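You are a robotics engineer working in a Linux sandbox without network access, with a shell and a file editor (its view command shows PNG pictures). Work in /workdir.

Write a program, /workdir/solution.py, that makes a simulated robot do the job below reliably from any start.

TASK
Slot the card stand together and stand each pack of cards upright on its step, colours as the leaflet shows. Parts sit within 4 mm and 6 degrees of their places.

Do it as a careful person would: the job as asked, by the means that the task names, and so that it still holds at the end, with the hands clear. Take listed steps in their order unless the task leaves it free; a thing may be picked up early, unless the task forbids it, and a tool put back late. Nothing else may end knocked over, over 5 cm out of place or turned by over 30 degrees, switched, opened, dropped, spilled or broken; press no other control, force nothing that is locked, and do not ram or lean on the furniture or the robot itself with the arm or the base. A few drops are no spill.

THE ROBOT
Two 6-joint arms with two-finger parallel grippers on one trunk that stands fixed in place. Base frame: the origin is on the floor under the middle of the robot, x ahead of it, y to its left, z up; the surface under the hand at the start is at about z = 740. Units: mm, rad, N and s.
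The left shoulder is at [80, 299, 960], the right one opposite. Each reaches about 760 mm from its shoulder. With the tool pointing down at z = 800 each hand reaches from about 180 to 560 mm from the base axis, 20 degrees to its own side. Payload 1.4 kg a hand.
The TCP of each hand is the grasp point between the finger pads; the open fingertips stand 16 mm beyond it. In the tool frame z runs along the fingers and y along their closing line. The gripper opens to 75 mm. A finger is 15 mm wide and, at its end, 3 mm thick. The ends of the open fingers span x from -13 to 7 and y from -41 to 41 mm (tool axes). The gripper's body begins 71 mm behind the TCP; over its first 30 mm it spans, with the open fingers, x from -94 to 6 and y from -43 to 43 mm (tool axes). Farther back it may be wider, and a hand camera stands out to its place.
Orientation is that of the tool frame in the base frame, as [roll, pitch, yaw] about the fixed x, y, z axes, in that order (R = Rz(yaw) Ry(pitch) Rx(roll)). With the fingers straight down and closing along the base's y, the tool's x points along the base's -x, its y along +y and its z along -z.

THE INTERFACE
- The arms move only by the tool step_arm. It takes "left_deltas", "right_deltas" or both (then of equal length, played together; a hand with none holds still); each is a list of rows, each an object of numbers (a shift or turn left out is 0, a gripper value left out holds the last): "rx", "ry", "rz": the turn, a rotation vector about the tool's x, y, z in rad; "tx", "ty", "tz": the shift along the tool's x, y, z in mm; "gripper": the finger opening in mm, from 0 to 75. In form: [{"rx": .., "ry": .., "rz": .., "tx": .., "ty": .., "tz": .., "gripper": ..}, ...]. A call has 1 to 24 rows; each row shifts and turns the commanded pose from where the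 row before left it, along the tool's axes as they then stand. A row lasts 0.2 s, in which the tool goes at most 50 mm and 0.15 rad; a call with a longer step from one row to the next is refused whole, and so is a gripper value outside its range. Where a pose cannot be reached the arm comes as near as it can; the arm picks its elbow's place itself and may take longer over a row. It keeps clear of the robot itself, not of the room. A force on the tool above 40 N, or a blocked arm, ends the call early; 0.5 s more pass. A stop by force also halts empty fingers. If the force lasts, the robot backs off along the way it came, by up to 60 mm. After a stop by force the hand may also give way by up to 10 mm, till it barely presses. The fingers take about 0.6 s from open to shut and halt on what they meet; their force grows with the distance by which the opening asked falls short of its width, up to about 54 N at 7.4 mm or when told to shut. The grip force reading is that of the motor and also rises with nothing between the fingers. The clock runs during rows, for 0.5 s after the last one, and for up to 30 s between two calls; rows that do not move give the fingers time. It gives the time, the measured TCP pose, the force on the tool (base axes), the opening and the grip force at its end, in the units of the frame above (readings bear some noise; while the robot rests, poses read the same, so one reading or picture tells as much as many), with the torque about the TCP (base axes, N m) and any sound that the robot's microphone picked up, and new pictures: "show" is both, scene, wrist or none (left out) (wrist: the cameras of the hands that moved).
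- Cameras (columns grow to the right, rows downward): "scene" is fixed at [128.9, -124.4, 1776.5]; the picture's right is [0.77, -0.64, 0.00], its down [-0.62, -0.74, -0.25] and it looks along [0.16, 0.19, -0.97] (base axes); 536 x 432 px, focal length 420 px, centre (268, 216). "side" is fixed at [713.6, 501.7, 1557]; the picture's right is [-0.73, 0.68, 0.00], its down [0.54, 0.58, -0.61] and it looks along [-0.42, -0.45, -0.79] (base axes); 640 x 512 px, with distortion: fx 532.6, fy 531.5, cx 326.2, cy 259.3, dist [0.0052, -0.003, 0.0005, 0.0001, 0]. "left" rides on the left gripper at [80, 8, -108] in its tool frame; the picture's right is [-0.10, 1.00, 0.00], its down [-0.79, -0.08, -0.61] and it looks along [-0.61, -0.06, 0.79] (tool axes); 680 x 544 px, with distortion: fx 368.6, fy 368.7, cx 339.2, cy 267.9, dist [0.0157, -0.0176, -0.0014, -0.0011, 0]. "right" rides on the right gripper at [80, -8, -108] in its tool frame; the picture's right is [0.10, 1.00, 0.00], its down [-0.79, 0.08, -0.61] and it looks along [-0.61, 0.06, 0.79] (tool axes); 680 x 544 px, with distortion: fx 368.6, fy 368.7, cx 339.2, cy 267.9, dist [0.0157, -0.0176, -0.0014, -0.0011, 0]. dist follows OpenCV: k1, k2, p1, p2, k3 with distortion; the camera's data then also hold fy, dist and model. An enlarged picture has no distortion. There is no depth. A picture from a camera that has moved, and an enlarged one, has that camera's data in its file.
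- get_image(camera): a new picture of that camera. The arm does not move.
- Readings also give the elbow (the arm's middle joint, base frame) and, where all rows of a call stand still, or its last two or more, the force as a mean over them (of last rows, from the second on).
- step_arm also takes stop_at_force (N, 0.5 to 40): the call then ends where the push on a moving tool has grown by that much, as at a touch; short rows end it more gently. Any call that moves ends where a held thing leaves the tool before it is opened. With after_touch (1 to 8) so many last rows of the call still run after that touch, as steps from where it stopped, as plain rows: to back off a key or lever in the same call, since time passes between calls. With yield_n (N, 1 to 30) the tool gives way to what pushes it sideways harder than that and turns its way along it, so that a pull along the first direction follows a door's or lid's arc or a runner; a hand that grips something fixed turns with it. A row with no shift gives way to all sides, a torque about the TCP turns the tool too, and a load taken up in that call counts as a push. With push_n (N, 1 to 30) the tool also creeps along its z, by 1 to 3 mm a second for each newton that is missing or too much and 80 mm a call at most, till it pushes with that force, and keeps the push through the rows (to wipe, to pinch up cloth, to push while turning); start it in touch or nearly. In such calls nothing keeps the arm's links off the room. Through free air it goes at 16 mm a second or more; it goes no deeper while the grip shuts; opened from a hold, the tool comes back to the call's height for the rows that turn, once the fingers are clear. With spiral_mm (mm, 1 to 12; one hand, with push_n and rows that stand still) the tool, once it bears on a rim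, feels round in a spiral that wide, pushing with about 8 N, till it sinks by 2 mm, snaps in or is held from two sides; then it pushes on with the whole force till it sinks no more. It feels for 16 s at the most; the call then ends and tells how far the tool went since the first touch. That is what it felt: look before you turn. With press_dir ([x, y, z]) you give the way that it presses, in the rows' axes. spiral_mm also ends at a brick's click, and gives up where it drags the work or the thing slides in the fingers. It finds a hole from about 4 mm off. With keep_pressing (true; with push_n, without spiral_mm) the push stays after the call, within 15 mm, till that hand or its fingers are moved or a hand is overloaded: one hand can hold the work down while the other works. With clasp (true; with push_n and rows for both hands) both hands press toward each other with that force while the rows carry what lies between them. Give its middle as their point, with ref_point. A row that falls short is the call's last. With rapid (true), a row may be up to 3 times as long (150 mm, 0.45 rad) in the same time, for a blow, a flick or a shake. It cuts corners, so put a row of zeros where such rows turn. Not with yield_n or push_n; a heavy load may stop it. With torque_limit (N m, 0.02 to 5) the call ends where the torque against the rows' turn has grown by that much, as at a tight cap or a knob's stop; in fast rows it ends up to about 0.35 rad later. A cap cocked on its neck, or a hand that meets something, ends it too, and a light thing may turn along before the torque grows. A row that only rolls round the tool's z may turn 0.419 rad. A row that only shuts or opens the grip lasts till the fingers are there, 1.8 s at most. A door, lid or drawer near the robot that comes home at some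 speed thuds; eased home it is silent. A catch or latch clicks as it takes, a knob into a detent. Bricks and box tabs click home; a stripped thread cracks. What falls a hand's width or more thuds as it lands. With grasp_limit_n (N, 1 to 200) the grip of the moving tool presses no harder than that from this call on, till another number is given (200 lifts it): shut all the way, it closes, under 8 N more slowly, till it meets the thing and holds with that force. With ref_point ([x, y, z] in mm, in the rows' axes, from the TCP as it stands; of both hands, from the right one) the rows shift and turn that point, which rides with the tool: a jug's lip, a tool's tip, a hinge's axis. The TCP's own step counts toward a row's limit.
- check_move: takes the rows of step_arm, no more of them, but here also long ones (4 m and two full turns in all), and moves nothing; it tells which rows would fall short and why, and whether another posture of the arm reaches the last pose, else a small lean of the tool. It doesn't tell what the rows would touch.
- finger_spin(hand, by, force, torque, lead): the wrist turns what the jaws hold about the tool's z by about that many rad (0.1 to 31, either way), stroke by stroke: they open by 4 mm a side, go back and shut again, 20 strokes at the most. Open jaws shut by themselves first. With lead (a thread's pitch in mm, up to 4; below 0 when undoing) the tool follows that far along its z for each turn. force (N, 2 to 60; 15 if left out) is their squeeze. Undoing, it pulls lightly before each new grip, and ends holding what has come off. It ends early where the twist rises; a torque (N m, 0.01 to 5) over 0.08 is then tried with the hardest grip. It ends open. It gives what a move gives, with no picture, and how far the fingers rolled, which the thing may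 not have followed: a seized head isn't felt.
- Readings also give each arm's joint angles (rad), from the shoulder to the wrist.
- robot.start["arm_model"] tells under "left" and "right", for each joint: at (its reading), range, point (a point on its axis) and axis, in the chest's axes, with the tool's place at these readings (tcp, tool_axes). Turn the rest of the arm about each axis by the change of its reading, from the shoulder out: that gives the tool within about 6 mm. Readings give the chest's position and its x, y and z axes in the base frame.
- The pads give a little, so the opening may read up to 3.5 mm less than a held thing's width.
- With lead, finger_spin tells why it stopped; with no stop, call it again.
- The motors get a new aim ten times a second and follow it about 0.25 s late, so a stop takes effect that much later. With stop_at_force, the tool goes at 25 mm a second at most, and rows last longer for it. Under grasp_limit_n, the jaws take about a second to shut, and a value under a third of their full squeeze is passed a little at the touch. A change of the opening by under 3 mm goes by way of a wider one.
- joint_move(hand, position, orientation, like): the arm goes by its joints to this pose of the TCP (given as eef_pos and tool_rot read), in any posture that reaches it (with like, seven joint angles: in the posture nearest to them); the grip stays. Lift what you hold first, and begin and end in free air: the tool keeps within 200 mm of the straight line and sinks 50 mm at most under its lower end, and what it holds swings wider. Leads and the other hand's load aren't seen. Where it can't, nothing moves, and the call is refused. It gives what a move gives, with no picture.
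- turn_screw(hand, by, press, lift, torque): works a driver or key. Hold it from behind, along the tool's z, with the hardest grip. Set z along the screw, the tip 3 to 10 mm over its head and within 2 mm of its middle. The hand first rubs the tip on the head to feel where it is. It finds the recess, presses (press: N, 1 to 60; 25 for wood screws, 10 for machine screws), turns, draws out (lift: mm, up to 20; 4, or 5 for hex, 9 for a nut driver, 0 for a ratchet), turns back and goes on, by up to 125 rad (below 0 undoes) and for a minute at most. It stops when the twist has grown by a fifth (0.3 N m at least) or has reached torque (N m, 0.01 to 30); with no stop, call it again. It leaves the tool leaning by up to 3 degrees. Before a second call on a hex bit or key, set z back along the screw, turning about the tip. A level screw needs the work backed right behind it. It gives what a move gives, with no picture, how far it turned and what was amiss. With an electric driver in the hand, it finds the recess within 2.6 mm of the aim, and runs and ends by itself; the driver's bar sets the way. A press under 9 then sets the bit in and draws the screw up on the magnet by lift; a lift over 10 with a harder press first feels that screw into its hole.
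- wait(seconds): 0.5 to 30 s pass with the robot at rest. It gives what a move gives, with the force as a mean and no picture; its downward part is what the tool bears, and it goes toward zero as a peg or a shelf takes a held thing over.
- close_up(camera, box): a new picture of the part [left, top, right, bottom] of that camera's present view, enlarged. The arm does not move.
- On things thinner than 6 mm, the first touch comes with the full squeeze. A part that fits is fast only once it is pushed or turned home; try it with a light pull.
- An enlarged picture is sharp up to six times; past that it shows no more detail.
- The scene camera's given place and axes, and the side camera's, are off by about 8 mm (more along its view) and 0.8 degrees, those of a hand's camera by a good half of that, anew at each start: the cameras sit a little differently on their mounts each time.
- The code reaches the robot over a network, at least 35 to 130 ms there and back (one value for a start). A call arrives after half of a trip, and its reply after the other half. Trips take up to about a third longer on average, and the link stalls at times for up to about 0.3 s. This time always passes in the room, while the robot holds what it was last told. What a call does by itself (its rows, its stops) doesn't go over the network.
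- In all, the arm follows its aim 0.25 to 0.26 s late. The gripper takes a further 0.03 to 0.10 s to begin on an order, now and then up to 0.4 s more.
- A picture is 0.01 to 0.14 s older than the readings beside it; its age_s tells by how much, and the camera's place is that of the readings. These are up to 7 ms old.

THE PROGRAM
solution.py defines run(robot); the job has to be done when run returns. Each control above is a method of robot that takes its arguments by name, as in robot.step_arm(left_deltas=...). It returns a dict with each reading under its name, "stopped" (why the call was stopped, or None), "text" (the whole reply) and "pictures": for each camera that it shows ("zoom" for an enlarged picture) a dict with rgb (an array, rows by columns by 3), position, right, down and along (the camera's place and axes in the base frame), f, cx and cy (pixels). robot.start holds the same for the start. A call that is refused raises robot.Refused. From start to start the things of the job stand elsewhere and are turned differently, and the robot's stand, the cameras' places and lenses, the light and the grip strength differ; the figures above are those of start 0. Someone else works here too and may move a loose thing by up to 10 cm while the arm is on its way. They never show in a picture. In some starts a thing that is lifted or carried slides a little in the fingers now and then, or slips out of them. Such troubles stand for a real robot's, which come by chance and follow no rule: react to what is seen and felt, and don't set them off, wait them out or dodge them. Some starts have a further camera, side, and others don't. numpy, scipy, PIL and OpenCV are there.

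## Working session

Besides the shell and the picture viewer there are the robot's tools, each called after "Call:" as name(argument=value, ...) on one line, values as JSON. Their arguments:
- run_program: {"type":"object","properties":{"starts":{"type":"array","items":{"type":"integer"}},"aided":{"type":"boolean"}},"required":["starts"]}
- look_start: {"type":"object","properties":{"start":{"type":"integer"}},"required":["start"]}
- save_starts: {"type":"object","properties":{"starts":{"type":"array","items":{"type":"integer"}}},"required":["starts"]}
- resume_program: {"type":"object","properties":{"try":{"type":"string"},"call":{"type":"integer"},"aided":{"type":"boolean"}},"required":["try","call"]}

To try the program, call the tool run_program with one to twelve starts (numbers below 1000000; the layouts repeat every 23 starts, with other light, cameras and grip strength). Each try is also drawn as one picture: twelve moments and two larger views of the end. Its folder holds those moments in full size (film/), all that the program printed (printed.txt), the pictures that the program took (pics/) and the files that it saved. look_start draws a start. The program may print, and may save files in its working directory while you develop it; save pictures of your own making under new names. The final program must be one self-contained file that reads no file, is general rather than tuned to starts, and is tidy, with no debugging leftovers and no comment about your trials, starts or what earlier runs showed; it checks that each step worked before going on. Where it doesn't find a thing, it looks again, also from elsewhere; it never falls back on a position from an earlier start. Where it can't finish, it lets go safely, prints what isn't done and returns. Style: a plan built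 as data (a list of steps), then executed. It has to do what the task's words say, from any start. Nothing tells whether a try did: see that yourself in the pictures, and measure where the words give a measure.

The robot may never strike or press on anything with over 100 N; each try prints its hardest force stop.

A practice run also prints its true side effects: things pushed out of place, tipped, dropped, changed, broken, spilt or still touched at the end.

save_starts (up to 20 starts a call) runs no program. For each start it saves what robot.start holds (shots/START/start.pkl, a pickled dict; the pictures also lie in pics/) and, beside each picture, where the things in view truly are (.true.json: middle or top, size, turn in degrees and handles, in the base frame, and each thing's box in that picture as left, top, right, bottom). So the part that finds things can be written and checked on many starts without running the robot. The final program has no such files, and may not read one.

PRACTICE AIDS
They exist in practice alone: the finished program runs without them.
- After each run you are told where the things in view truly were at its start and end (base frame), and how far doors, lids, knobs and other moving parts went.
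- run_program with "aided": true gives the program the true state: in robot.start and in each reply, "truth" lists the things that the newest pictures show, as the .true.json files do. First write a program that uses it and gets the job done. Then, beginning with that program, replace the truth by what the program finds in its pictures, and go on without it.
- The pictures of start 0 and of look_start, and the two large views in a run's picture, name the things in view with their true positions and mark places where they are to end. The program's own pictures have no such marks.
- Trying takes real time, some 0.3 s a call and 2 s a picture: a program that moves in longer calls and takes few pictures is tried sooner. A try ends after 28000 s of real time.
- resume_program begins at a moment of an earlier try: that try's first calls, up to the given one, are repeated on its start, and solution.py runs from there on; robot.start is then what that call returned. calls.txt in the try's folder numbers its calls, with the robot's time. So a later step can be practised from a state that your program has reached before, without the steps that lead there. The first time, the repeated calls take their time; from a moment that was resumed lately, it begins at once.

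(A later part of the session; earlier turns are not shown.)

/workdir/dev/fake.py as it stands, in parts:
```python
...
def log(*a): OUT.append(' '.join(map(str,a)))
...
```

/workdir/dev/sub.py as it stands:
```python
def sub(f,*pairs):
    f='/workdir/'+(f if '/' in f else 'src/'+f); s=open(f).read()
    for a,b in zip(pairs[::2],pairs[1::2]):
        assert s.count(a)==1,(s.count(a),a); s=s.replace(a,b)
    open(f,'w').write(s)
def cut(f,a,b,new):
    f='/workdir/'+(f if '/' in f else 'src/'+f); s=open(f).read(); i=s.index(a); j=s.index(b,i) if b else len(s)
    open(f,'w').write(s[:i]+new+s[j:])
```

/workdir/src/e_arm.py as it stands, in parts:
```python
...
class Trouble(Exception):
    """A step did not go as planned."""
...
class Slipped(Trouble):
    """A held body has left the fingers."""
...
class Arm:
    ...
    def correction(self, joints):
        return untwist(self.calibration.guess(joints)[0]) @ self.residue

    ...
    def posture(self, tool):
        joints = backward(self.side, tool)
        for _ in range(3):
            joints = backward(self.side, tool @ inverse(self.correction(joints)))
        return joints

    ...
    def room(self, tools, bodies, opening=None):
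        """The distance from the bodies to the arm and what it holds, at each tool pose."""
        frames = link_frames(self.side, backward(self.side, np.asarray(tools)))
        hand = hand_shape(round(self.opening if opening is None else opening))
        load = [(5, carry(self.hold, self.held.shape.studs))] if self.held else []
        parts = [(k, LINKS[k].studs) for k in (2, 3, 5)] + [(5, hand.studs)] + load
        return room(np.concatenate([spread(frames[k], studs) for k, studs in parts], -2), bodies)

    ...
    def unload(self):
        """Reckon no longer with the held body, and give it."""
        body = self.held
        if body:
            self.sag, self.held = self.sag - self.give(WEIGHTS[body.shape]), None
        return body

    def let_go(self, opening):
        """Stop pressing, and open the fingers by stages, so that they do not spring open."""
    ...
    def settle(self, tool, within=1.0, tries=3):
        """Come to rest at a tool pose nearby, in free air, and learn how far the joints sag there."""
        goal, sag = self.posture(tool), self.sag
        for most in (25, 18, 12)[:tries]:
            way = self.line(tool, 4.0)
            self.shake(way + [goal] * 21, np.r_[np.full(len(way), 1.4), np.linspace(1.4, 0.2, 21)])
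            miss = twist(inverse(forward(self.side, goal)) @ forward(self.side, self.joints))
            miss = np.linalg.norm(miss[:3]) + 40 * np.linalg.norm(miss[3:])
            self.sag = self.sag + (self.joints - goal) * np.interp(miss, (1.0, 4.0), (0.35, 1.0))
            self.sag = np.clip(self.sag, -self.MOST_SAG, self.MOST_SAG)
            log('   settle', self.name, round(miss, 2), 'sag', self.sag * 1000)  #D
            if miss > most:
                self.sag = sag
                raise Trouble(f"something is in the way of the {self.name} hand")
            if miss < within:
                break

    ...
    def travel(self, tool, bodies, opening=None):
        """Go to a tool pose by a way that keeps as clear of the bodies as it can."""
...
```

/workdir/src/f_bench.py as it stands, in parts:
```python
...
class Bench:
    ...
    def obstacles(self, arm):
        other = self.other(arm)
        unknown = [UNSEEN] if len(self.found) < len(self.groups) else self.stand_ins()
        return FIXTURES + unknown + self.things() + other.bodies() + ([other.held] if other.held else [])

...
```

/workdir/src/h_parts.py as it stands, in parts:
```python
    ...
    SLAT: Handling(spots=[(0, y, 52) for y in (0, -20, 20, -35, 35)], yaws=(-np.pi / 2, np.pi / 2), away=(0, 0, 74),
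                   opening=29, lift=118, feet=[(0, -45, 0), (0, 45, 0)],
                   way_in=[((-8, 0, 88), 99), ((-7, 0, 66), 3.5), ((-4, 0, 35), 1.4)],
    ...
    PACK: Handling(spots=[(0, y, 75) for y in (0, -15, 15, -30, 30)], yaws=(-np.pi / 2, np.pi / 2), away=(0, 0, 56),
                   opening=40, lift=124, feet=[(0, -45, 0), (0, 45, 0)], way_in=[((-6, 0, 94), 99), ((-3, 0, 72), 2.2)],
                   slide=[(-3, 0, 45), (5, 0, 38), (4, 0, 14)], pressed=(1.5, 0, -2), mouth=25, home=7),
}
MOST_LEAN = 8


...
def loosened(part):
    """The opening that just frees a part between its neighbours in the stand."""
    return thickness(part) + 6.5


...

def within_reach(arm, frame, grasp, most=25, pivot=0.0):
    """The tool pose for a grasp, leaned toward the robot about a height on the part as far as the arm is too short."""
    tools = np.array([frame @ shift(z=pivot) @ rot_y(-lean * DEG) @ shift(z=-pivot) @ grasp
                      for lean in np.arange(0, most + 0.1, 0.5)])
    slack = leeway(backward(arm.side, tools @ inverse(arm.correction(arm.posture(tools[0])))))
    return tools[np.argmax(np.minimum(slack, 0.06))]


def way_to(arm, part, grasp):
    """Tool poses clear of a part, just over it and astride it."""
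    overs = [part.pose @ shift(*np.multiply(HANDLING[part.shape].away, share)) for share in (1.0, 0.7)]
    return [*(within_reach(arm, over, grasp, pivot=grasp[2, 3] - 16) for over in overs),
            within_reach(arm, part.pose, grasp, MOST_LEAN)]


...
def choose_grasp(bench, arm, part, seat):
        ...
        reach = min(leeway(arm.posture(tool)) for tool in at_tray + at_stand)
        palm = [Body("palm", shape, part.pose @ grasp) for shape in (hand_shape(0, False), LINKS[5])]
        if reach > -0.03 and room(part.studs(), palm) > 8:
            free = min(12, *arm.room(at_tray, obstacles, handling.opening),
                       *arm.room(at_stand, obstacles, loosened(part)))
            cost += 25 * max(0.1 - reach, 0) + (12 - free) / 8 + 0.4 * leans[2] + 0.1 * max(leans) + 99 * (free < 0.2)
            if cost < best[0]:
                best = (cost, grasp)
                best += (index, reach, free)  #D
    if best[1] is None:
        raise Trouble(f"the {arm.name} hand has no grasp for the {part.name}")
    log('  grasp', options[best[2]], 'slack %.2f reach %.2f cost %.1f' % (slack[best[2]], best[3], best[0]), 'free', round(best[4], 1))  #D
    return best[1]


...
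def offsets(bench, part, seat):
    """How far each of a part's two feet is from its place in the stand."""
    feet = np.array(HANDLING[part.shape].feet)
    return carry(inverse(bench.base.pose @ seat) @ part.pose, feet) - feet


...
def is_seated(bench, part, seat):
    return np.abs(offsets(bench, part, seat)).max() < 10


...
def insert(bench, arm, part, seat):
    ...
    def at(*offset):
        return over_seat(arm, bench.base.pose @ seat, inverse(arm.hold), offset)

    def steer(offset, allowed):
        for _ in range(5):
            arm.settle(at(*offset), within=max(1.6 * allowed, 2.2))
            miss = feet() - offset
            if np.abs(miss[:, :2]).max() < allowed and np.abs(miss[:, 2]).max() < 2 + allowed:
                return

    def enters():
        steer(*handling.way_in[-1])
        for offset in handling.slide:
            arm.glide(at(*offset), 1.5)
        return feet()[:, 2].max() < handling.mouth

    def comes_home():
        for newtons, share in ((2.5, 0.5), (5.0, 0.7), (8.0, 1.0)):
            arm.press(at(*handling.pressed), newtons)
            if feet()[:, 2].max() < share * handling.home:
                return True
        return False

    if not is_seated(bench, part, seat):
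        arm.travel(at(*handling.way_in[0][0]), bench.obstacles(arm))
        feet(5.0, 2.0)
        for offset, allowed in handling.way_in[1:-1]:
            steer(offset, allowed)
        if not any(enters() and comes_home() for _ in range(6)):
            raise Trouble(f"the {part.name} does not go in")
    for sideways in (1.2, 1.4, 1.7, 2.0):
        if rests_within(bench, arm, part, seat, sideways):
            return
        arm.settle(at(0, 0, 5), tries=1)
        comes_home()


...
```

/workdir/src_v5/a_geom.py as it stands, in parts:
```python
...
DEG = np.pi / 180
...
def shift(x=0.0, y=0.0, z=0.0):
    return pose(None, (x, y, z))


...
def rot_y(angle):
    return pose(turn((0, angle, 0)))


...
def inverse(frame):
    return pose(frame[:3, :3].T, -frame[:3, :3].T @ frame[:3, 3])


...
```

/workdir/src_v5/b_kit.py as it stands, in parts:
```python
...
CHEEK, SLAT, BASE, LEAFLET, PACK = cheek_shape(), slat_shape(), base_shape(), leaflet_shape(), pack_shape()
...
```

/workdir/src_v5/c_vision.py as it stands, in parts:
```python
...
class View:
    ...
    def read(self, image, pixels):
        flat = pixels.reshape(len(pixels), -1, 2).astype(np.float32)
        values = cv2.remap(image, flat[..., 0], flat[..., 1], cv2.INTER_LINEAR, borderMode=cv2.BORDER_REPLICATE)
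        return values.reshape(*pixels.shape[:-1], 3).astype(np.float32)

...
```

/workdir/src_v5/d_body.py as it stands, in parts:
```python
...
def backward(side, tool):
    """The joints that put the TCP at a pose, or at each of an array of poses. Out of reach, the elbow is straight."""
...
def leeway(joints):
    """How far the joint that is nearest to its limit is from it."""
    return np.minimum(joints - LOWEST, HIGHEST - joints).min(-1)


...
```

```bash
cd /workdir && grep -v shot runs/033_start9/log.txt | sed 's/^\[[^]]*\]//' | cut -c1-200
```

```text
    travel left via 0 checks 0 ends [56.94 60.  ] goal [ 0.71 -0.22  1.82  1.2   0.07  0.2 ] 32
    travel right via 0 checks 0 ends [59.84 60.  ] goal [-0.71 -0.22  1.82  1.2  -0.07 -0.2 ] 32
 elbow 0.8 end [ -4. -14.  -0.  -3.   8.   5.]
      0.00 [ -2. -17.   3.  -3.  10.   5.] [ 0.1 -2.7  7.7]
      0.00 [ -2. -17.   3.  -3.  10.   6.] [ 0.1 -2.7  7.6]
      0.00 [ -2. -17.   3.  -3.  10.   6.] [ 0.1 -2.6  7.6]
      0.00 [ -2. -17.   3.  -3.  10.   6.] [ 0.1 -2.6  7.6]
      9.90 [ -4. -15.   1.  -4.   8.   5.] [ 0.7 -3.4  7.2]
      11.00 [ -4. -13.  -1.  -2.   8.   3.] [ 0.8 -3.4  7.2]
      12.10 [ -4. -13.  -1.  -2.   8.   3.] [ 0.8 -3.3  7.2]
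    shaken [ 1.  3. 13. -5.  2.  3.]
      0.00 [ 4.  1. 17. -7.  4.  5.] [-1.8  1.3 -5.5]
      0.00 [ 4.  1. 17. -7.  4.  5.] [-1.8  1.3 -5.5]
      0.00 [ 4.  1. 17. -7.  4.  5.] [-1.8  1.3 -5.5]
      0.00 [ 4.  1. 17. -7.  4.  5.] [-1.8  1.3 -5.5]
      19.10 [ 1.  4. 12. -4.  2.  3.] [-1.2  0.1 -5.6]
      20.20 [ 1.  5. 10. -3.  2.  3.] [-1.1  0.1 -5.5]
 elbow 0.65 end [ -0. -28.  32. -18.   2.   2.]
      0.00 [  3. -30.  34. -19.   5.   4.] [-1.7  0.5  6.2]
      0.00 [  3. -30.  34. -19.   5.   4.] [-1.7  0.5  6.2]
      0.00 [  3. -30.  34. -19.   5.   4.] [-1.7  0.5  6.2]
      0.00 [  3. -30.  34. -19.   5.   4.] [-1.7  0.5  6.2]
      23.40 [ -0. -30.  36. -21.   2.   3.] [-1.3 -0.7  5.8]
      24.60 [ -0. -29.  35. -21.   2.   3.] [-1.2 -0.7  5.8]
      25.70 [ -0. -29.  34. -20.   2.   3.] [-1.2 -0.7  5.9]
    shaken [ 2.  0.  4. -1.  1.  1.]
      0.00 [ 4. -2.  6. -1.  4.  3.] [-1.   1.2 -1. ]
      0.00 [ 4. -2.  6. -1.  3.  3.] [-1.   1.2 -0.9]
      0.00 [ 4. -2.  6. -1.  3.  3.] [-1.   1.2 -0.9]
      0.00 [ 4. -2.  7. -2.  3.  3.] [-1.   1.2 -0.9]
      32.70 [1. 1. 1. 1. 1. 0.] [-0.4  0.1 -1. ]
      33.80 [ 1.  2. -0.  2.  1.  0.] [-0.4  0.1 -0.9]
 elbow 0.58 end [ -0.   2. -43.   4.   2.   1.]
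      0.00 [  3.   4. -30.   7.   3.   3.] [2.6 1.2 6.7]
      0.00 [  3.   3. -25.   6.   4.   3.] [1.9 1.2 5.6]
      0.00 [  3.  -1. -26.   2.   3.   3.] [3.  1.2 8.7]
      0.00 [  3.  -1. -27.   3.   3.   3.] [3.  1.2 8.8]
      36.60 [ -1.   5. -37.   7.   1.   1.] [3.8 0.  8.4]
      37.70 [ -1.   7. -39.   8.   1.   1.] [3.9 0.  8.4]
      38.90 [ -1.   7. -40.   9.   1.   1.] [3.9 0.  8.5]
    shaken [ -1.  -1. -21.   5.   3.   4.]
      0.00 [  2.  -4. -17.   4.   4.   5.] [1.3 0.4 7.2]
      0.00 [  2.  -4. -18.   4.   4.   5.] [1.3 0.4 7.2]
      0.00 [  2.  -4. -18.   5.   4.   5.] [1.3 0.4 7.2]
      0.00 [  2.  -4. -18.   5.   4.   5.] [1.3 0.4 7.2]
      45.90 [ -1.  -2. -18.   3.   3.   4.] [ 1.9 -1.   6.5]
      47.00 [ -1.  -2. -18.   3.   3.   4.] [ 1.9 -1.   6.5]
 elbow 0.54 end [ -1. -43.  60. -27.   2.   1.]
      0.00 [  2. -51.  74. -35.   5.   4.] [-3.9 -0.3  6.2]
      0.00 [  2. -51.  74. -35.   4.   4.] [-3.9 -0.3  6.2]
      0.00 [  2. -51.  72. -34.   4.   3.] [-3.8 -0.3  6.2]
      0.00 [  2. -51.  72. -34.   4.   3.] [-3.8 -0.3  6.2]
      49.80 [ -2. -44.  61. -29.   2.   1.] [-2.9 -1.5  6.1]
      50.90 [ -2. -43.  60. -28.   2.   1.] [-2.8 -1.5  6.1]
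      52.00 [ -2. -43.  60. -28.   2.   1.] [-2.8 -1.5  6.1]
    shaken [ -1. -20.  21. -15.   3.  -1.]
      0.00 [ -0. -23.  26. -19.   5.   1.] [ 0.2 -1.   5.3]
      0.00 [  1. -23.  26. -19.   5.   0.] [ 0.2 -0.2  5.6]
      0.00 [  1. -23.  25. -19.   5.   1.] [ 0.3 -0.2  5.7]
      0.00 [  1. -23.  26. -19.   5.   1.] [ 0.3 -0.2  5.8]
      59.00 [ -2. -22.  24. -19.   2.  -2.] [ 0.8 -1.3  5.4]
      60.20 [ -2. -21.  22. -18.   2.  -2.] [ 0.9 -1.3  5.4]
 elbow 0.5 end [ -1.  -3. -61.   5.   1.  -2.]
      0.00 [  2.  -8. -39.  -3.   5.   0.] [ 5.6  1.1 17.2]
      0.00 [  3.  -4. -19.  -3.   5.   1.] [3.1 1.1 8.4]
      0.00 [  3.  -3. -19.  -2.   5.   1.] [2.8 1.  7.5]
      0.00 [  3.  -2. -25.  -3.   5.   1.] [3.8 1.1 9.4]
      63.10 [ -0.  -2. -28.  -3.   2.  -1.] [ 4.5 -0.  10.2]
      64.20 [ -0.  -0. -31.  -1.   2.  -1.] [ 4.6  0.1 10.2]
      65.30 [ -0.  -0. -31.  -1.   2.  -1.] [ 4.6  0.1 10.2]
    shaken [ -2.   1.  36. -14.  -1.   2.]
      0.00 [  1.  -2.  41. -15.   2.   3.] [ -2.7   0.1 -10.7]
      0.00 [  1.  -3.  43. -16.   2.   3.] [ -2.8  -0.  -10.7]
      0.00 [  1.  -4.  43. -16.   2.   3.] [ -2.8  -0.  -10.7]
      0.00 [  1.  -4.  43. -16.   2.   3.] [ -2.8  -0.  -10.7]
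      72.30 [ -2.   2.  34. -12.  -1.   2.] [ -2.   -1.3 -10.7]
      73.50 [ -2.   2.  33. -12.  -1.   2.] [ -2.   -1.3 -10.6]
 elbow 0.47 end [ -4. -45.  65. -45.  -0.   1.]
      0.00 [  0. -50.  87. -52.   2.   2.] [-1.1 -0.5  3.3]
      0.00 [  0. -50.  86. -52.   2.   2.] [-1.1 -0.5  3.6]
      0.00 [ -0. -49.  84. -51.   2.   2.] [-0.9 -0.5  3.6]
      0.00 [ -0. -49.  83. -50.   2.   2.] [-0.9 -0.5  3.7]
      76.30 [ -3. -42.  72. -45.  -0.   1.] [-0.3 -1.5  3.4]
      77.40 [ -3. -48.  84. -53.  -0.   2.] [-0.3 -1.5  3.4]
      78.50 [ -3. -46.  79. -49.  -1.  -0.] [-0.2 -1.5  3.5]
    shaken [-1. 14. -3.  2.  1. -1.]
      0.00 [ 2. 14. -4.  3.  4.  1.] [-0.1  0.6 -6.6]
      0.00 [ 2. 15. -5.  3.  4.  1.] [-0.1  0.6 -6.6]
      0.00 [ 2. 15. -5.  3.  4.  1.] [-0.1  0.6 -6.6]
      0.00 [ 2. 15. -5.  4.  4.  1.] [-0.1  0.6 -6.6]
      85.50 [ -1.  19. -12.   8.   0.  -2.] [ 0.2 -0.5 -7. ]
      86.60 [ -1.  20. -14.   9.   0.  -2.] [ 0.2 -0.5 -6.9]
 elbow 0.44 end [  -1.   55. -152.   57.    1.   -1.]
      0.00 [   2.   47. -105.   46.    3.    1.] [3.3 0.7 3.9]
      0.00 [   2.   47. -104.   47.    3.    0.] [3.1 0.7 3.4]
      0.00 [   1.   48. -110.   48.    3.    0.] [3.6 0.6 5.1]
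      0.00 [   1.   47. -109.   47.    3.    0.] [3.6 0.6 5.1]
      89.40 [  -1.   64. -142.   64.    1.   -2.] [ 4.3 -0.5  4.8]
      90.50 [  -1.   67. -149.   67.    1.   -2.] [ 4.3 -0.5  4.9]
      91.60 [  -1.   75. -165.   75.    1.   -2.] [ 4.4 -0.5  4.9]
    shaken [ -3.  23. -63.  26.  -4.  -2.]
      0.00 [  1.  16. -50.  19.   0.   0.] [2.3 0.8 5.5]
      0.00 [  1.  16. -49.  18.   0.   0.] [2.3 0.8 5.4]
      0.00 [  1.  16. -49.  19.   0.   0.] [2.3 0.8 5.4]
      0.00 [  1.  16. -49.  19.   0.   0.] [2.3 0.8 5.4]
      98.70 [ -3.  27. -69.  29.  -4.  -3.] [ 2.8 -0.6  5.2]
      99.80 [ -3.  27. -69.  29.  -4.  -3.] [ 2.8 -0.6  5.2]
 elbow 0.52 end [   2.   23. -105.   37.   -1.    0.]
      0.00 [   4.   35. -105.   40.    1.    1.] [ 5.2  2.9 11.4]
      0.00 [  4.  31. -96.  36.   1.   1.] [ 4.8  2.8 11. ]
      0.00 [  2.  40. -92.  41.  -0.   5.] [3.5 1.6 4.3]
      0.00 [  4.  45. -97.  46.   1.   5.] [2.8 2.3 3.1]
      102.80 [   0.   52. -109.   54.   -3.    0.] [3.2 1.  2.4]
      103.90 [  1.  47. -99.  48.  -2.   3.] [3.1 1.  2.3]
      105.00 [  1.  47. -97.  47.  -2.   3.] [3.1 1.  2.2]
    shaken [-0. -0. -2. -7.  3.  4.]
      0.00 [  2.  -5.   8. -12.   5.   6.] [1.2 0.5 1.1]
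      0.00 [  2.  -5.   9. -12.   5.   6.] [1.2 0.5 0.9]
      0.00 [  2.  -5.   9. -12.   5.   6.] [1.2 0.5 0.9]
      0.00 [  2.  -5.   8. -12.   5.   6.] [1.2 0.5 0.9]
      112.10 [ -1.   5. -11.  -1.   2.   3.] [ 1.9 -0.7  0.9]
      113.30 [-1.  4. -8. -2.  2.  3.] [ 1.8 -0.7  0.9]
```

```bash
cd /workdir && cat dev/fake.py; grep -h "gripped" runs/02[47]*/log.txt runs/031*/log.txt | sed 's/.*q \[//; s/\]//' | awk '{print $3}' | sort -n | head -40 | tr '\n' ' '; grep -h "gripped" runs/02[47]*/log.txt runs/031*/log.txt | wc -l
```

```text
# kinematic dry run of planning on all layouts, no vision
exec(open('dev/lib.py').read())
SIX=np.array([1,1,1,DEG,DEG,DEG]); OUT=[]
def log(*a): OUT.append(' '.join(map(str,a)))
class Fake:
    def __init__(s,n):
        s.start=start(n); s.st=dict(s.start); s.T={h:forward(sd,backward(sd,tool(s.start,h))) for h,sd in(('left',1),('right',-1))}; s.rows=0
    def step_arm(s,**kw):
        for h in s.T:
            for r in kw.get(h+'_deltas',[]):
                s.T[h]=s.T[h]@untwist(np.array([r[k] for k in("tx", "ty", "tz", "rx", "ry", "rz")])); s.rows+=1
                if 'gripper' in r: s.st[h+'_grip_width']=r['gripper'] or s.thick
            s.st[h+'_eef_pos']=s.T[h][:3,3]; s.st[h+'_tool_rot']=Rotation.from_matrix(s.T[h][:3,:3]).as_euler('xyz')
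        return dict(s.st,stopped=None,text='')
Bench.locate=lambda *a,**k:None
def watch(bench,arm,part,seat,*a,**k):
    seat=bench.base.pose@seat
    if arm.held and (inverse(seat)@part.pose)[2,3]<0: arm.glide(seat@inverse(arm.hold))
    feet=np.array(HANDLING[part.shape].feet); return carry(inverse(seat)@part.pose,feet)-feet
import traceback
Arm.look=lambda s,*a:Body('v',None)
def match(*a,**k): return [1]*5
Camera.look=lambda *a:None
def read_leaflet(b,packs):
    for _ in leaflet_views(b,carry(b.groups['leaflet'][0].pose,LEAFLET_STRIPES.reshape(-1,3))): pass
    return [packs[i] for i in (2,4,0,1,3)]
for n in map(int,sys.argv[1:]) if sys.argv[1:] else range(23):
    R=Fake(n); B=Bench(R); [put(B.groups[k],poses(g)) for k,g in true_groups(n).items()]; OUT.clear(); t0=time.time()
    for a in B.arms: B.park(a)
    for _ in B.lookouts(): pass
    B.park(); B.found=list(B.groups.values())
    B.colour_of=lambda p:np.eye(5)[B.groups['pack tray'].index(p)-2] if p.shape is PACK else [B.groups['slat tray'].index(p)]
    try:
        for st in make_plan()[1:]:
            log('STEP',st.words); R.thick=36 if not st.arguments else min(st.arguments[0].high-st.arguments[0].low)
            st.action(B,*st.arguments)
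        for a in B.arms: B.park(a)
    except Trouble as e: print('  FAIL',st.words,e,[l.split(' in ')[-1] for l in traceback.format_exc().splitlines() if ', in ' in l][1:])
    g=[eval(l.split('grasp ')[1].split(' slack')[0]) for l in OUT if l.startswith('  grasp')]
    print(n,'%ds'%(time.time()-t0),'rows',R.rows,'basemoves',sum('base grip' in l for l in OUT),' '.join('%d/%d'%(a[0][0],a[2]) for a in g),'min slack/reach/free',[min(float(l.split()[k]) for l in OUT if l.startswith('  grasp')) for k in(-7,-5,-1)],'cost',max(float(l.split()[-3]) for l in OUT if l.startswith('  grasp')),'maxchecks',max(int(l.split('checks ')[1].split()[0]) for l in OUT if 'checks' in l),flush=True)
    open('v/fake.txt','w').write('\n'.join(OUT))
0.48 0.48 0.48 0.49 0.5 0.5 0.51 0.51 0.51 0.52 0.52 0.53 0.53 0.53 0.53 0.55 0.55 0.55 0.56 0.56 0.57 0.57 0.57 0.58 0.59 0.61 0.62 0.64 0.68 0.7 0.75 0.76 0.76 0.79 0.79 0.82 0.83 0.83 0.83 0.84 377
```

```bash
cd /workdir && python3 - <<'E'
exec(open('dev/sub.py').read())
sub('h_parts.py',"""                best += (index, reach, free)  #D
""","""                best += (index, reach, free, leans, [arm.posture(t)[2] for t in at_tray + at_stand])  #D
""","""    return best[1]
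""","""    if min(best[6]) < 0.66: log('  leans', np.round(best[5], 1), 'elbows', np.round(best[6], 2))  #D
    return best[1]
""",
"""    if not is_seated(bench, part, seat):
        arm.travel(at(*handling.way_in[0][0]), bench.obstacles(arm))
        feet(5.0, 2.0)
        for offset, allowed in handling.way_in[1:-1]:
            steer(offset, allowed)
        if not any(enters() and comes_home() for _ in range(6)):
            raise Trouble(f"the {part.name} does not go in")
""","""    if np.any(np.abs(offsets(bench, part, seat)) > (16, 16, handling.way_in[-1][0][2] + 4)):
        arm.travel(at(*handling.way_in[0][0]), bench.obstacles(arm))
        feet(5.0, 2.0)
        for offset, allowed in handling.way_in[1:-1]:
            steer(offset, allowed)
    if not is_seated(bench, part, seat) and not any(enters() and comes_home() for _ in range(6)):
        raise Trouble(f"the {part.name} does not go in")
""")
sub('dev/fake.py',"    open('v/fake.txt'","    for l in OUT:\n        if 'leans' in l: print('     ',l)\n    open('v/fake.txt'")
E
cat dev/lib.py | head -20; nproc; time bash dev/all.sh
```

```text
import glob,pickle,sys,time
for f in sorted(glob.glob('/workdir/src/*.py'))+['/workdir/dev/draw.py','/workdir/dev/truth.py']: exec(compile(open(f).read(),f,'exec'))
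np.set_printoptions(precision=2,suppress=True,linewidth=170)
def start(s): return pickle.load(open(f'/workdir/shots/{s}/start.pkl','rb'))
def tool(d,h): return pose(Rotation.from_euler('xyz',d[h+'_tool_rot']).as_matrix(),d[h+'_eef_pos'])
def wire(v,bodies,k=1,im=None,col=(0,255,255)):
    if im is None: im=cv2.resize(np.ascontiguousarray(v.rgb[:,:,::-1]),None,fx=k,fy=k,interpolation=cv2.INTER_CUBIC)
    for b in bodies:
        for p in b.shape.prisms:
            for e in p.edges():
                P=carry(b.pose,e[:2])
                if carry(inverse(v.pose),P)[:,2].min()<5: continue
                a,c=((v.project(P)+.5)*k-.5)*16
                cv2.line(im,tuple(int(x) for x in a),tuple(int(x) for x in c),col,1,cv2.LINE_AA,4)
    return im
def true_groups(s):
    G=kit()
    for k,n in(('slat tray','slat tray'),('pack tray','card pack tray'),('stand','card stand base')):
        t=[t for t in truth(s) if t['name']==n][0]
        for b in G[k]: b.pose=shift(*t['centre'][:2])@rot_z((t['yaw']+90)*DEG)@b.pose
2
0 15s rows 3982 basemoves 2 0/15 0/15 0/15 0/15 0/15 0/15 0/15 0/25 0/15 0/20 0/25 0/35 0/40 min slack/reach/free [0.33, 0.09, 1.7] cost 3.4 maxchecks 73
        leans [0. 0. 0. 0. 0. 0.] elbows [1.66 1.69 1.76 1.74 1.71 1.47 1.18 0.51 0.71 0.94]
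1 20s rows 4099 basemoves 2 0/15 0/15 0/15 0/15 0/15 0/20 0/25 0/35 0/15 0/15 0/30 0/35 0/45 min slack/reach/free [0.26, 0.06, 1.4] cost 7.0 maxchecks 92
        leans [0.  0.  0.  0.  0.  3.5] elbows [0.65 0.76 0.91 0.88 0.83 0.68 1.16 0.74 0.89 1.04 1.1 ]
        leans [ 8.   6.5  3.5  4.   5.  10. ] elbows [0.52 0.5  0.48 0.49 0.53 0.52 1.13 0.62 0.82 0.99 1.05]
        leans [11.   9.5  6.   7.   7.5 13.5] elbows [0.54 0.49 0.48 0.55 0.5  0.51 1.2  0.8  0.85 1.02]
        leans [0. 0. 0. 0. 0. 0.] elbows [1.44 1.48 1.55 1.53 1.49 1.22 1.18 0.61 0.76 0.96]
        leans [ 5.   3.5  0.5  1.5  2.5 10.5] elbows [0.68 0.66 0.59 0.64 0.66 0.8  1.15 0.49 0.68 0.92]
2 19s rows 4205 basemoves 2 0/15 0/15 0/15 0/15 0/15 0/15 0/20 0/25 0/15 0/15 0/25 0/30 0/40 min slack/reach/free [0.32, 0.06, 1.8] cost 4.3 maxchecks 87
        leans [3.  2.  0.  0.5 1.  8. ] elbows [0.51 0.53 0.56 0.55 0.49 0.59 1.36 0.95 1.06 1.2 ]
3 24s rows 3885 basemoves 1 0/15 0/15 0/15 0/15 0/15 0/20 0/30 0/35 0/10 0/15 0/30 0/40 0/45 min slack/reach/free [0.3, 0.06, 1.2] cost 6.4 maxchecks 84
        leans [0. 0. 0. 0. 0. 1.] elbows [0.77 0.86 0.99 0.96 0.92 0.58 1.16 0.74 0.9  1.04 1.1 ]
        leans [5.5 4.  1.5 2.  2.5 7.5] elbows [0.54 0.52 0.53 0.54 0.51 0.5  1.02 0.51 0.66 0.87 0.94]
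        leans [10.5  9.   6.   6.5  7.  13. ] elbows [0.54 0.49 0.55 0.54 0.49 0.5  1.31 0.88 1.   1.14]
        leans [3.  1.5 0.  0.  0.5 8.5] elbows [0.68 0.66 0.7  0.65 0.62 0.78 1.21 0.59 0.78 0.99]
4 21s rows 3907 basemoves 1 0/15 0/15 0/15 0/15 0/15 0/20 0/30 0/35 0/15 0/20 0/30 0/40 0/45 min slack/reach/free [0.33, 0.07, 1.0] cost 5.9 maxchecks 73
        leans [0. 0. 0. 0. 0. 0.] elbows [0.87 0.95 1.07 1.04 1.   0.63 1.18 0.77 0.92 1.06 1.12]
        leans [3.5 2.  0.  0.  1.  6. ] elbows [0.53 0.52 0.56 0.5  0.54 0.52 1.04 0.51 0.69 0.89 0.96]
        leans [ 9.5  8.   5.   5.5  6.5 12.5] elbows [0.54 0.49 0.52 0.51 0.54 0.54 1.4  1.01 1.12 1.24]
        leans [0. 0. 0. 0. 0. 3.] elbows [0.82 0.88 0.97 0.94 0.9  0.68 1.2  0.58 0.77 0.98]
5 26s rows 3867 basemoves 1 0/15 0/15 1/-10 1/-5 1/0 1/10 1/15 0/15 0/15 0/25 0/30 0/35 0/40 min slack/reach/free [0.18, 0.04, 0.6] cost 4.9 maxchecks 73
        leans [0. 0. 0. 0. 0. 5.] elbows [0.55 0.66 0.81 0.77 0.69 0.53 1.39 1.01 1.12 1.24]
        leans [0. 0. 0. 0. 0. 0.] elbows [1.29 1.33 1.41 1.38 1.35 1.06 1.13 0.53 0.63 0.89]
6 17s rows 3782 basemoves 1 0/15 0/15 0/15 0/15 0/15 0/15 0/20 0/30 0/15 0/15 0/20 0/30 0/40 min slack/reach/free [0.35, 0.07, 1.7] cost 3.3 maxchecks 104
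7 19s rows 4068 basemoves 1 0/15 0/15 0/15 0/15 0/15 0/20 0/30 0/35 0/15 0/10 0/20 0/30 0/40 min slack/reach/free [0.32, 0.07, 1.2] cost 4.9 maxchecks 202
        leans [0. 0. 0. 0. 0. 0.] elbows [1.34 1.4  1.49 1.47 1.44 1.21 1.   0.51 0.7  0.87 0.93]
        leans [0. 0. 0. 0. 0. 0.] elbows [1.2  1.25 1.35 1.33 1.29 1.05 1.09 0.61 0.8  0.96 1.02]
        leans [0. 0. 0. 0. 0. 0.] elbows [0.91 0.98 1.09 1.06 1.03 0.69 0.99 0.51 0.6  0.84 0.91]
  FAIL set out the base something is in the way of the right hand ['set_out_base', 'settle']
12 16s rows 3973 basemoves 1 0/15 0/15 0/15 0/15 0/15 0/15 0/20 0/30 0/15 0/15 0/20 0/30 0/40 min slack/reach/free [0.33, 0.07, 1.7] cost 4.7 maxchecks 86
        leans [1.5 0.  0.  0.  0.  7. ] elbows [0.6  0.57 0.76 0.71 0.62 0.68 1.5  1.13 1.23 1.35]
13 20s rows 4088 basemoves 1 0/15 0/20 0/15 0/15 0/20 0/25 0/35 0/45 0/5 0/15 0/25 0/30 0/30 min slack/reach/free [0.08, 0.06, 0.5] cost 7.8 maxchecks 108
        leans [0. 0. 0. 0. 0. 0.] elbows [1.09 1.05 0.91 0.86 0.78 0.58 1.63 1.5  1.6  1.63]
        leans [0. 0. 0. 0. 0. 0.] elbows [1.03 1.1  1.21 1.18 1.15 0.85 1.   0.5  0.72 0.88 0.94]
        leans [0.  0.  0.  0.  0.  1.5] elbows [0.7  0.79 0.93 0.9  0.85 0.54 1.06 0.57 0.77 0.93 0.99]
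        leans [5.  4.  1.5 2.  2.5 7.5] elbows [0.48 0.52 0.51 0.52 0.5  0.53 1.09 0.61 0.8  0.96 1.02]
        leans [ 8.   7.   4.   4.5  5.5 12. ] elbows [0.51 0.53 0.54 0.53 0.55 0.58 1.56 1.2  1.3  1.41]
14 16s rows 3771 basemoves 1 0/15 0/15 0/15 0/15 0/15 0/15 0/20 0/30 0/15 0/15 0/25 0/30 0/40 min slack/reach/free [0.38, 0.08, 1.8] cost 3.3 maxchecks 155
        leans [0.  0.  0.  0.  0.  5.5] elbows [0.58 0.68 0.84 0.79 0.72 0.62 1.43 1.04 1.15 1.28]
15 24s rows 4052 basemoves 1 0/15 0/15 0/15 0/15 0/15 0/25 0/30 0/40 0/10 0/15 0/25 0/35 0/45 min slack/reach/free [0.34, 0.06, 1.2] cost 5.5 maxchecks 90
        leans [0. 0. 0. 0. 0. 0.] elbows [1.32 1.37 1.47 1.45 1.41 1.17 1.04 0.65 0.8  0.94 0.98]
        leans [0. 0. 0. 0. 0. 1.] elbows [0.73 0.82 0.96 0.93 0.88 0.51 1.01 0.52 0.68 0.87 0.94]
        leans [5.  3.5 1.  1.5 2.  7. ] elbows [0.53 0.52 0.51 0.52 0.49 0.49 1.03 0.53 0.7  0.89 0.96]
        leans [ 6.   5.   2.5  3.   4.  10.5] elbows [0.48 0.5  0.53 0.52 0.55 0.59 1.54 1.18 1.28 1.4 ]
16 22s rows 4218 basemoves 2 0/15 0/15 0/15 0/15 0/15 0/15 0/20 0/25 0/15 0/15 0/25 0/30 0/40 min slack/reach/free [0.3, 0.06, 1.8] cost 3.5 maxchecks 104
        leans [0.5 0.  0.  0.  0.  6.5] elbows [0.49 0.57 0.76 0.71 0.62 0.63 1.43 1.04 1.15 1.28]
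17 21s rows 3803 basemoves 1 0/15 0/15 0/15 0/15 0/15 0/20 0/30 0/35 0/20 0/20 0/30 0/40 0/45 min slack/reach/free [0.32, 0.06, 1.0] cost 6.6 maxchecks 118
        leans [0. 0. 0. 0. 0. 4.] elbows [0.6  0.72 0.87 0.84 0.79 0.68 1.16 0.75 0.9  1.04 1.1 ]
        leans [ 8.   7.   4.   4.5  5.  10. ] elbows [0.48 0.53 0.52 0.52 0.5  0.49 1.02 0.51 0.66 0.87 0.94]
        leans [ 9.5  8.5  5.   6.   6.5 12.5] elbows [0.5  0.52 0.49 0.55 0.5  0.51 1.39 1.   1.11 1.24]
        leans [0.  0.  0.  0.  0.  3.5] elbows [0.78 0.84 0.95 0.91 0.87 0.68 1.2  0.58 0.77 0.98]
18 19s rows 4189 basemoves 2 0/15 0/15 0/15 0/15 0/15 0/15 0/20 0/30 0/15 0/15 0/20 0/30 0/40 min slack/reach/free [0.33, 0.07, 1.7] cost 3.9 maxchecks 123
        leans [0.  0.  0.  0.  0.  0.5] elbows [0.83 0.91 1.03 1.01 0.97 0.62 1.21 0.75 0.91 1.07 1.13]
        leans [0.  0.  0.  0.  0.  5.5] elbows [0.62 0.71 0.86 0.82 0.75 0.66 1.56 1.2  1.3  1.41]
  FAIL set out the base something is in the way of the right hand ['set_out_base', 'settle']Traceback (most recent call last):
  File "/workdir/dev/fake.py", line 40, in <module>
    print(n,'%ds'%(time.time()-t0),'rows',R.rows,'basemoves',sum('base grip' in l for l in OUT),' '.join('%d/%d'%(a[0][0],a[2]) for a in g),'min slack/reach/free',[min(float(l.split()[k]) for l in OUT if l.startswith('  grasp')) for k in(-7,-5,-1)],'cost',max(float(l.split()[-3]) for l in OUT if l.startswith('  grasp')),'maxchecks',max(int(l.split('checks ')[1].split()[0]) for l in OUT if 'checks' in l),flush=True)
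                                                                                                                                                                    ~~~^^^^^^^^^^^^^^^^^^^^^^^^^^^^^^^^^^^^^^^^^^^^^^^^^^^^^^^^^^^^^
ValueError: min() iterable argument is empty
Traceback (most recent call last):
  File "/workdir/dev/fake.py", line 40, in <module>
    print(n,'%ds'%(time.time()-t0),'rows',R.rows,'basemoves',sum('base grip' in l for l in OUT),' '.join('%d/%d'%(a[0][0],a[2]) for a in g),'min slack/reach/free',[min(float(l.split()[k]) for l in OUT if l.startswith('  grasp')) for k in(-7,-5,-1)],'cost',max(float(l.split()[-3]) for l in OUT if l.startswith('  grasp')),'maxchecks',max(int(l.split('checks ')[1].split()[0]) for l in OUT if 'checks' in l),flush=True)
                                                                                                                                                                    ~~~^^^^^^^^^^^^^^^^^^^^^^^^^^^^^^^^^^^^^^^^^^^^^^^^^^^^^^^^^^^^^
ValueError: min() iterable argument is empty

real	2m47.496s
user	4m59.712s
sys	0m0.535s
```

```bash
cd /workdir && python3 - <<'E'
exec(open('dev/sub.py').read())
cut('h_parts.py','def within_reach(','def way_to(','''def within_reach(arm, frame, grasp, most=25, pivot=0.0):
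    """The tool pose for a grasp, leaned toward the robot about a height on the part as far as the arm is too short.

    The elbow stays a little bent if it can, since a straight arm moves unsteadily.
    """
    tools = np.array([frame @ shift(z=pivot) @ rot_y(-lean * DEG) @ shift(z=-pivot) @ grasp
                      for lean in np.arange(0, most + 0.1, 0.5)])
    postures = backward(arm.side, tools @ inverse(arm.correction(arm.posture(tools[0]))))
    return tools[np.argmax(np.minimum(leeway(postures), 0.06) + 0.1 * np.minimum(postures[:, 2], STEADY_ELBOW))]


''')
sub('h_parts.py','MOST_LEAN = 8\n','MOST_LEAN, STEADY_ELBOW = 8, 0.62\n')
sub('e_arm.py','(25, 18, 12)','(30, 18, 12)')
sub('dev/fake.py',"Bench.locate=lambda","WEIGHTS[BASE]=0.5\nBench.locate=lambda","if 'leans' in l:","if 'leans' in l and min(map(float,l.split('elbows')[1].strip(' []').split()))<0.6:")
E
time bash dev/all.sh
```

```text
0 19s rows 3896 basemoves 2 0/15 0/15 0/15 0/15 0/15 0/15 0/15 0/25 0/15 0/20 0/25 0/30 0/40 min slack/reach/free [0.32, 0.1, 1.7] cost 3.3 maxchecks 73
1 19s rows 4009 basemoves 2 0/15 0/15 0/15 0/15 0/15 0/20 0/25 0/35 0/15 0/15 0/30 0/35 0/45 min slack/reach/free [0.26, 0.07, 0.6] cost 7.5 maxchecks 102
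2 17s rows 4105 basemoves 2 0/15 0/15 0/15 0/15 0/15 0/15 0/20 0/30 0/15 0/15 0/25 0/35 0/40 min slack/reach/free [0.34, 0.07, 1.8] cost 4.3 maxchecks 104
3 19s rows 3808 basemoves 1 0/15 0/15 0/15 0/15 0/15 0/20 0/30 0/40 0/10 0/15 0/30 0/40 0/45 min slack/reach/free [0.29, 0.06, 0.6] cost 7.0 maxchecks 79
4 20s rows 3849 basemoves 1 0/15 0/15 0/15 0/15 0/15 0/20 0/30 0/40 0/15 0/20 0/30 0/40 0/45 min slack/reach/free [0.36, 0.08, 0.2] cost 5.6 maxchecks 69
5 36s rows 3810 basemoves 1 0/15 0/15 1/-10 1/-5 1/0 1/10 1/15 0/15 0/15 0/20 0/30 0/35 0/40 min slack/reach/free [0.17, 0.04, 0.6] cost 4.9 maxchecks 92
6 19s rows 3727 basemoves 1 0/15 0/15 0/15 0/15 0/15 0/15 0/20 0/30 0/15 0/15 0/20 0/30 0/40 min slack/reach/free [0.34, 0.07, 1.7] cost 3.3 maxchecks 104
7 18s rows 3963 basemoves 1 0/15 0/15 0/15 0/15 0/15 0/20 0/30 0/35 0/15 0/10 0/20 0/30 0/40 min slack/reach/free [0.31, 0.07, 1.2] cost 5.0 maxchecks 208
8 18s rows 3838 basemoves 1 0/15 0/15 0/15 0/15 0/15 0/20 0/30 0/35 0/15 0/20 0/30 0/35 0/45 min slack/reach/free [0.34, 0.06, 1.2] cost 5.6 maxchecks 77
9 20s rows 3906 basemoves 1 0/15 0/15 0/15 0/15 0/15 0/20 0/25 0/35 0/15 0/20 0/30 0/40 0/50 min slack/reach/free [0.29, 0.08, 1.0] cost 5.6 maxchecks 178
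10 21s rows 4127 basemoves 2 0/15 0/20 0/15 0/15 0/20 0/30 0/40 0/45 0/15 0/15 0/25 0/40 0/40 min slack/reach/free [0.2, 0.07, 0.5] cost 7.3 maxchecks 145
11 14s rows 3739 basemoves 1 0/15 0/15 0/15 0/15 0/15 0/15 0/20 0/30 0/15 0/15 0/25 0/30 0/40 min slack/reach/free [0.37, 0.11, 1.8] cost 3.3 maxchecks 115
12 21s rows 3923 basemoves 1 0/15 0/15 0/15 0/15 0/15 0/15 0/20 0/30 0/15 0/15 0/25 0/30 0/40 min slack/reach/free [0.32, 0.07, 1.8] cost 4.7 maxchecks 87
13 18s rows 4005 basemoves 1 0/15 0/20 0/15 0/15 0/20 0/25 0/35 0/45 0/5 0/15 0/25 0/30 0/35 min slack/reach/free [0.14, 0.07, 0.5] cost 8.2 maxchecks 82
14 16s rows 3720 basemoves 1 0/15 0/15 0/15 0/15 0/15 0/15 0/20 0/30 0/15 0/15 0/25 0/30 0/40 min slack/reach/free [0.36, 0.08, 1.8] cost 3.3 maxchecks 165
15 19s rows 4009 basemoves 1 0/15 0/15 0/15 0/15 0/15 0/25 0/30 0/40 0/10 0/15 0/25 0/35 0/45 min slack/reach/free [0.33, 0.07, 1.2] cost 5.6 maxchecks 105
16 21s rows 4101 basemoves 2 0/15 0/15 0/15 0/15 0/15 0/15 0/20 0/30 0/15 0/15 0/25 0/30 0/40 min slack/reach/free [0.36, 0.06, 1.8] cost 3.9 maxchecks 104
17 25s rows 3748 basemoves 1 0/15 0/15 0/15 0/15 0/15 0/20 0/30 0/40 0/20 0/20 0/30 0/40 0/45 min slack/reach/free [0.35, 0.08, 0.2] cost 6.4 maxchecks 113
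18 23s rows 4112 basemoves 2 0/15 0/15 0/15 0/15 0/15 0/15 0/20 0/30 0/15 0/15 0/20 0/30 0/40 min slack/reach/free [0.32, 0.07, 1.7] cost 3.9 maxchecks 119
19 19s rows 3858 basemoves 1 0/15 0/15 0/15 0/15 0/15 0/20 0/25 0/35 0/15 0/20 0/30 0/35 0/45 min slack/reach/free [0.31, 0.07, 0.2] cost 6.6 maxchecks 121
20 15s rows 4095 basemoves 2 0/15 0/15 0/15 0/15 0/15 0/15 0/20 0/30 0/15 0/15 0/20 0/30 0/40 min slack/reach/free [0.34, 0.08, 1.7] cost 3.3 maxchecks 78
21 16s rows 3948 basemoves 2 0/15 0/15 0/15 0/15 0/15 0/15 0/15 0/25 0/15 0/20 0/25 0/35 0/40 min slack/reach/free [0.33, 0.09, 1.7] cost 3.3 maxchecks 84
22 17s rows 3708 basemoves 1 0/15 0/15 0/15 0/15 0/15 0/15 0/20 0/30 0/15 0/15 0/20 0/30 0/40 min slack/reach/free [0.34, 0.06, 1.7] cost 4.5 maxchecks 93
real	4m6.218s
user	7m26.465s
sys	0m0.580s
```

```bash
cd /workdir && python3 - <<'E'
exec(open('dev/sub.py').read())
sub('h_parts.py',"[arm.posture(t)[2] for t in at_tray + at_stand])  #D","[arm.posture(t)[2] for t in at_tray + at_stand], arm.room(at_tray, obstacles, handling.opening), arm.room(at_stand, obstacles, loosened(part)))  #D",
"    return best[1]\n","    if best[4] < 1.6: log('  rooms', part.name, np.round(best[7], 1), np.round(best[8], 1))  #D\n    return best[1]\n")
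E
for s in 4 10 13 5; do python3 dev/fake.py $s | cut -c1-150; grep rooms v/fake.txt; done
```

```text
4 17s rows 3861 basemoves 1 0/15 0/15 0/15 0/15 0/15 0/20 0/30 0/40 0/15 0/20 0/30 0/40 0/45 min slack/reach/free [0.36, 0.08, 0.2] cost 5.6 maxchecks
  rooms slat [31.3 19.2  1.2  7.5 16.8 60. ] [ 4.7 60.  42.9 12.7  5.5]
  rooms pack [31.  23.8  0.2  6.2 15.1 60. ] [ 1.7 60.  45.5 28.1]
10 19s rows 4145 basemoves 2 0/15 0/20 0/15 0/15 0/20 0/30 0/40 0/45 0/15 0/15 0/25 0/40 0/40 min slack/reach/free [0.2, 0.07, 0.5] cost 7.3 maxchecks
  rooms slat [31.3 19.2  1.2  7.5 16.8 60. ] [ 4.7 55.6 42.1 12.7  5.5]
  rooms slat [31.9 19.3  0.5  7.5 15.4 60. ] [ 4.  60.  43.6 13.3  5.5]
  rooms pack [30.9 23.8  1.   4.7 14.7 60. ] [ 1.9 60.  45.6 28.2]
13 20s rows 4016 basemoves 1 0/15 0/20 0/15 0/15 0/20 0/25 0/35 0/45 0/5 0/15 0/25 0/30 0/35 min slack/reach/free [0.14, 0.07, 0.5] cost 8.2 maxchecks
  rooms slat [31.5 19.2  0.5  7.5 16.2 60. ] [ 4.2 60.  43.2 13.   5.5]
5 29s rows 3817 basemoves 1 0/15 0/15 1/-10 1/-5 1/0 1/10 1/15 0/15 0/15 0/20 0/30 0/35 0/40 min slack/reach/free [0.17, 0.04, 0.6] cost 4.9 maxchecks
  rooms slat [31.6 19.2  2.5  7.5 16.6 60. ] [ 0.6 53.  35.8 21.4 14.1]
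  rooms slat [31.8 19.3  6.4  7.7 18.1 60. ] [ 0.7 51.8 35.4 13.3  5.5]
```

```bash
cd /workdir && python3 - <<'E'
exec(open('dev/sub.py').read())
sub('h_parts.py',"opening=29,","opening=26,","opening=40,","opening=35,")
E
cat > dev/x13.py <<'E'

_r11 = run
def run(robot):
    global insert
    oins, done = insert, set()
    def drop(arm, why):
        log('INJECT', why); body = arm.unload(); arm.let_go(loosened(body)); raise Slipped(body)
    def number(bench, part): return [j[1] for j in bench.jobs[part.shape]].index(part)
    def ins(bench, arm, part, seat):
        if number(bench, part) in {CHEEK: [1], SLAT: [0, 1, 3, 5], PACK: [2, 3, 4]}[part.shape] and part not in done:
            done.add(part)
            def glide(tool, stride): del arm.glide; arm.glide(tool, stride); drop(arm, 'mouth')
            arm.glide = glide
        oins(bench, arm, part, seat)
    insert = ins
    _r11(robot)
E
python3 dev/build.py dev/x13.py
```

```text
1828 lines
```

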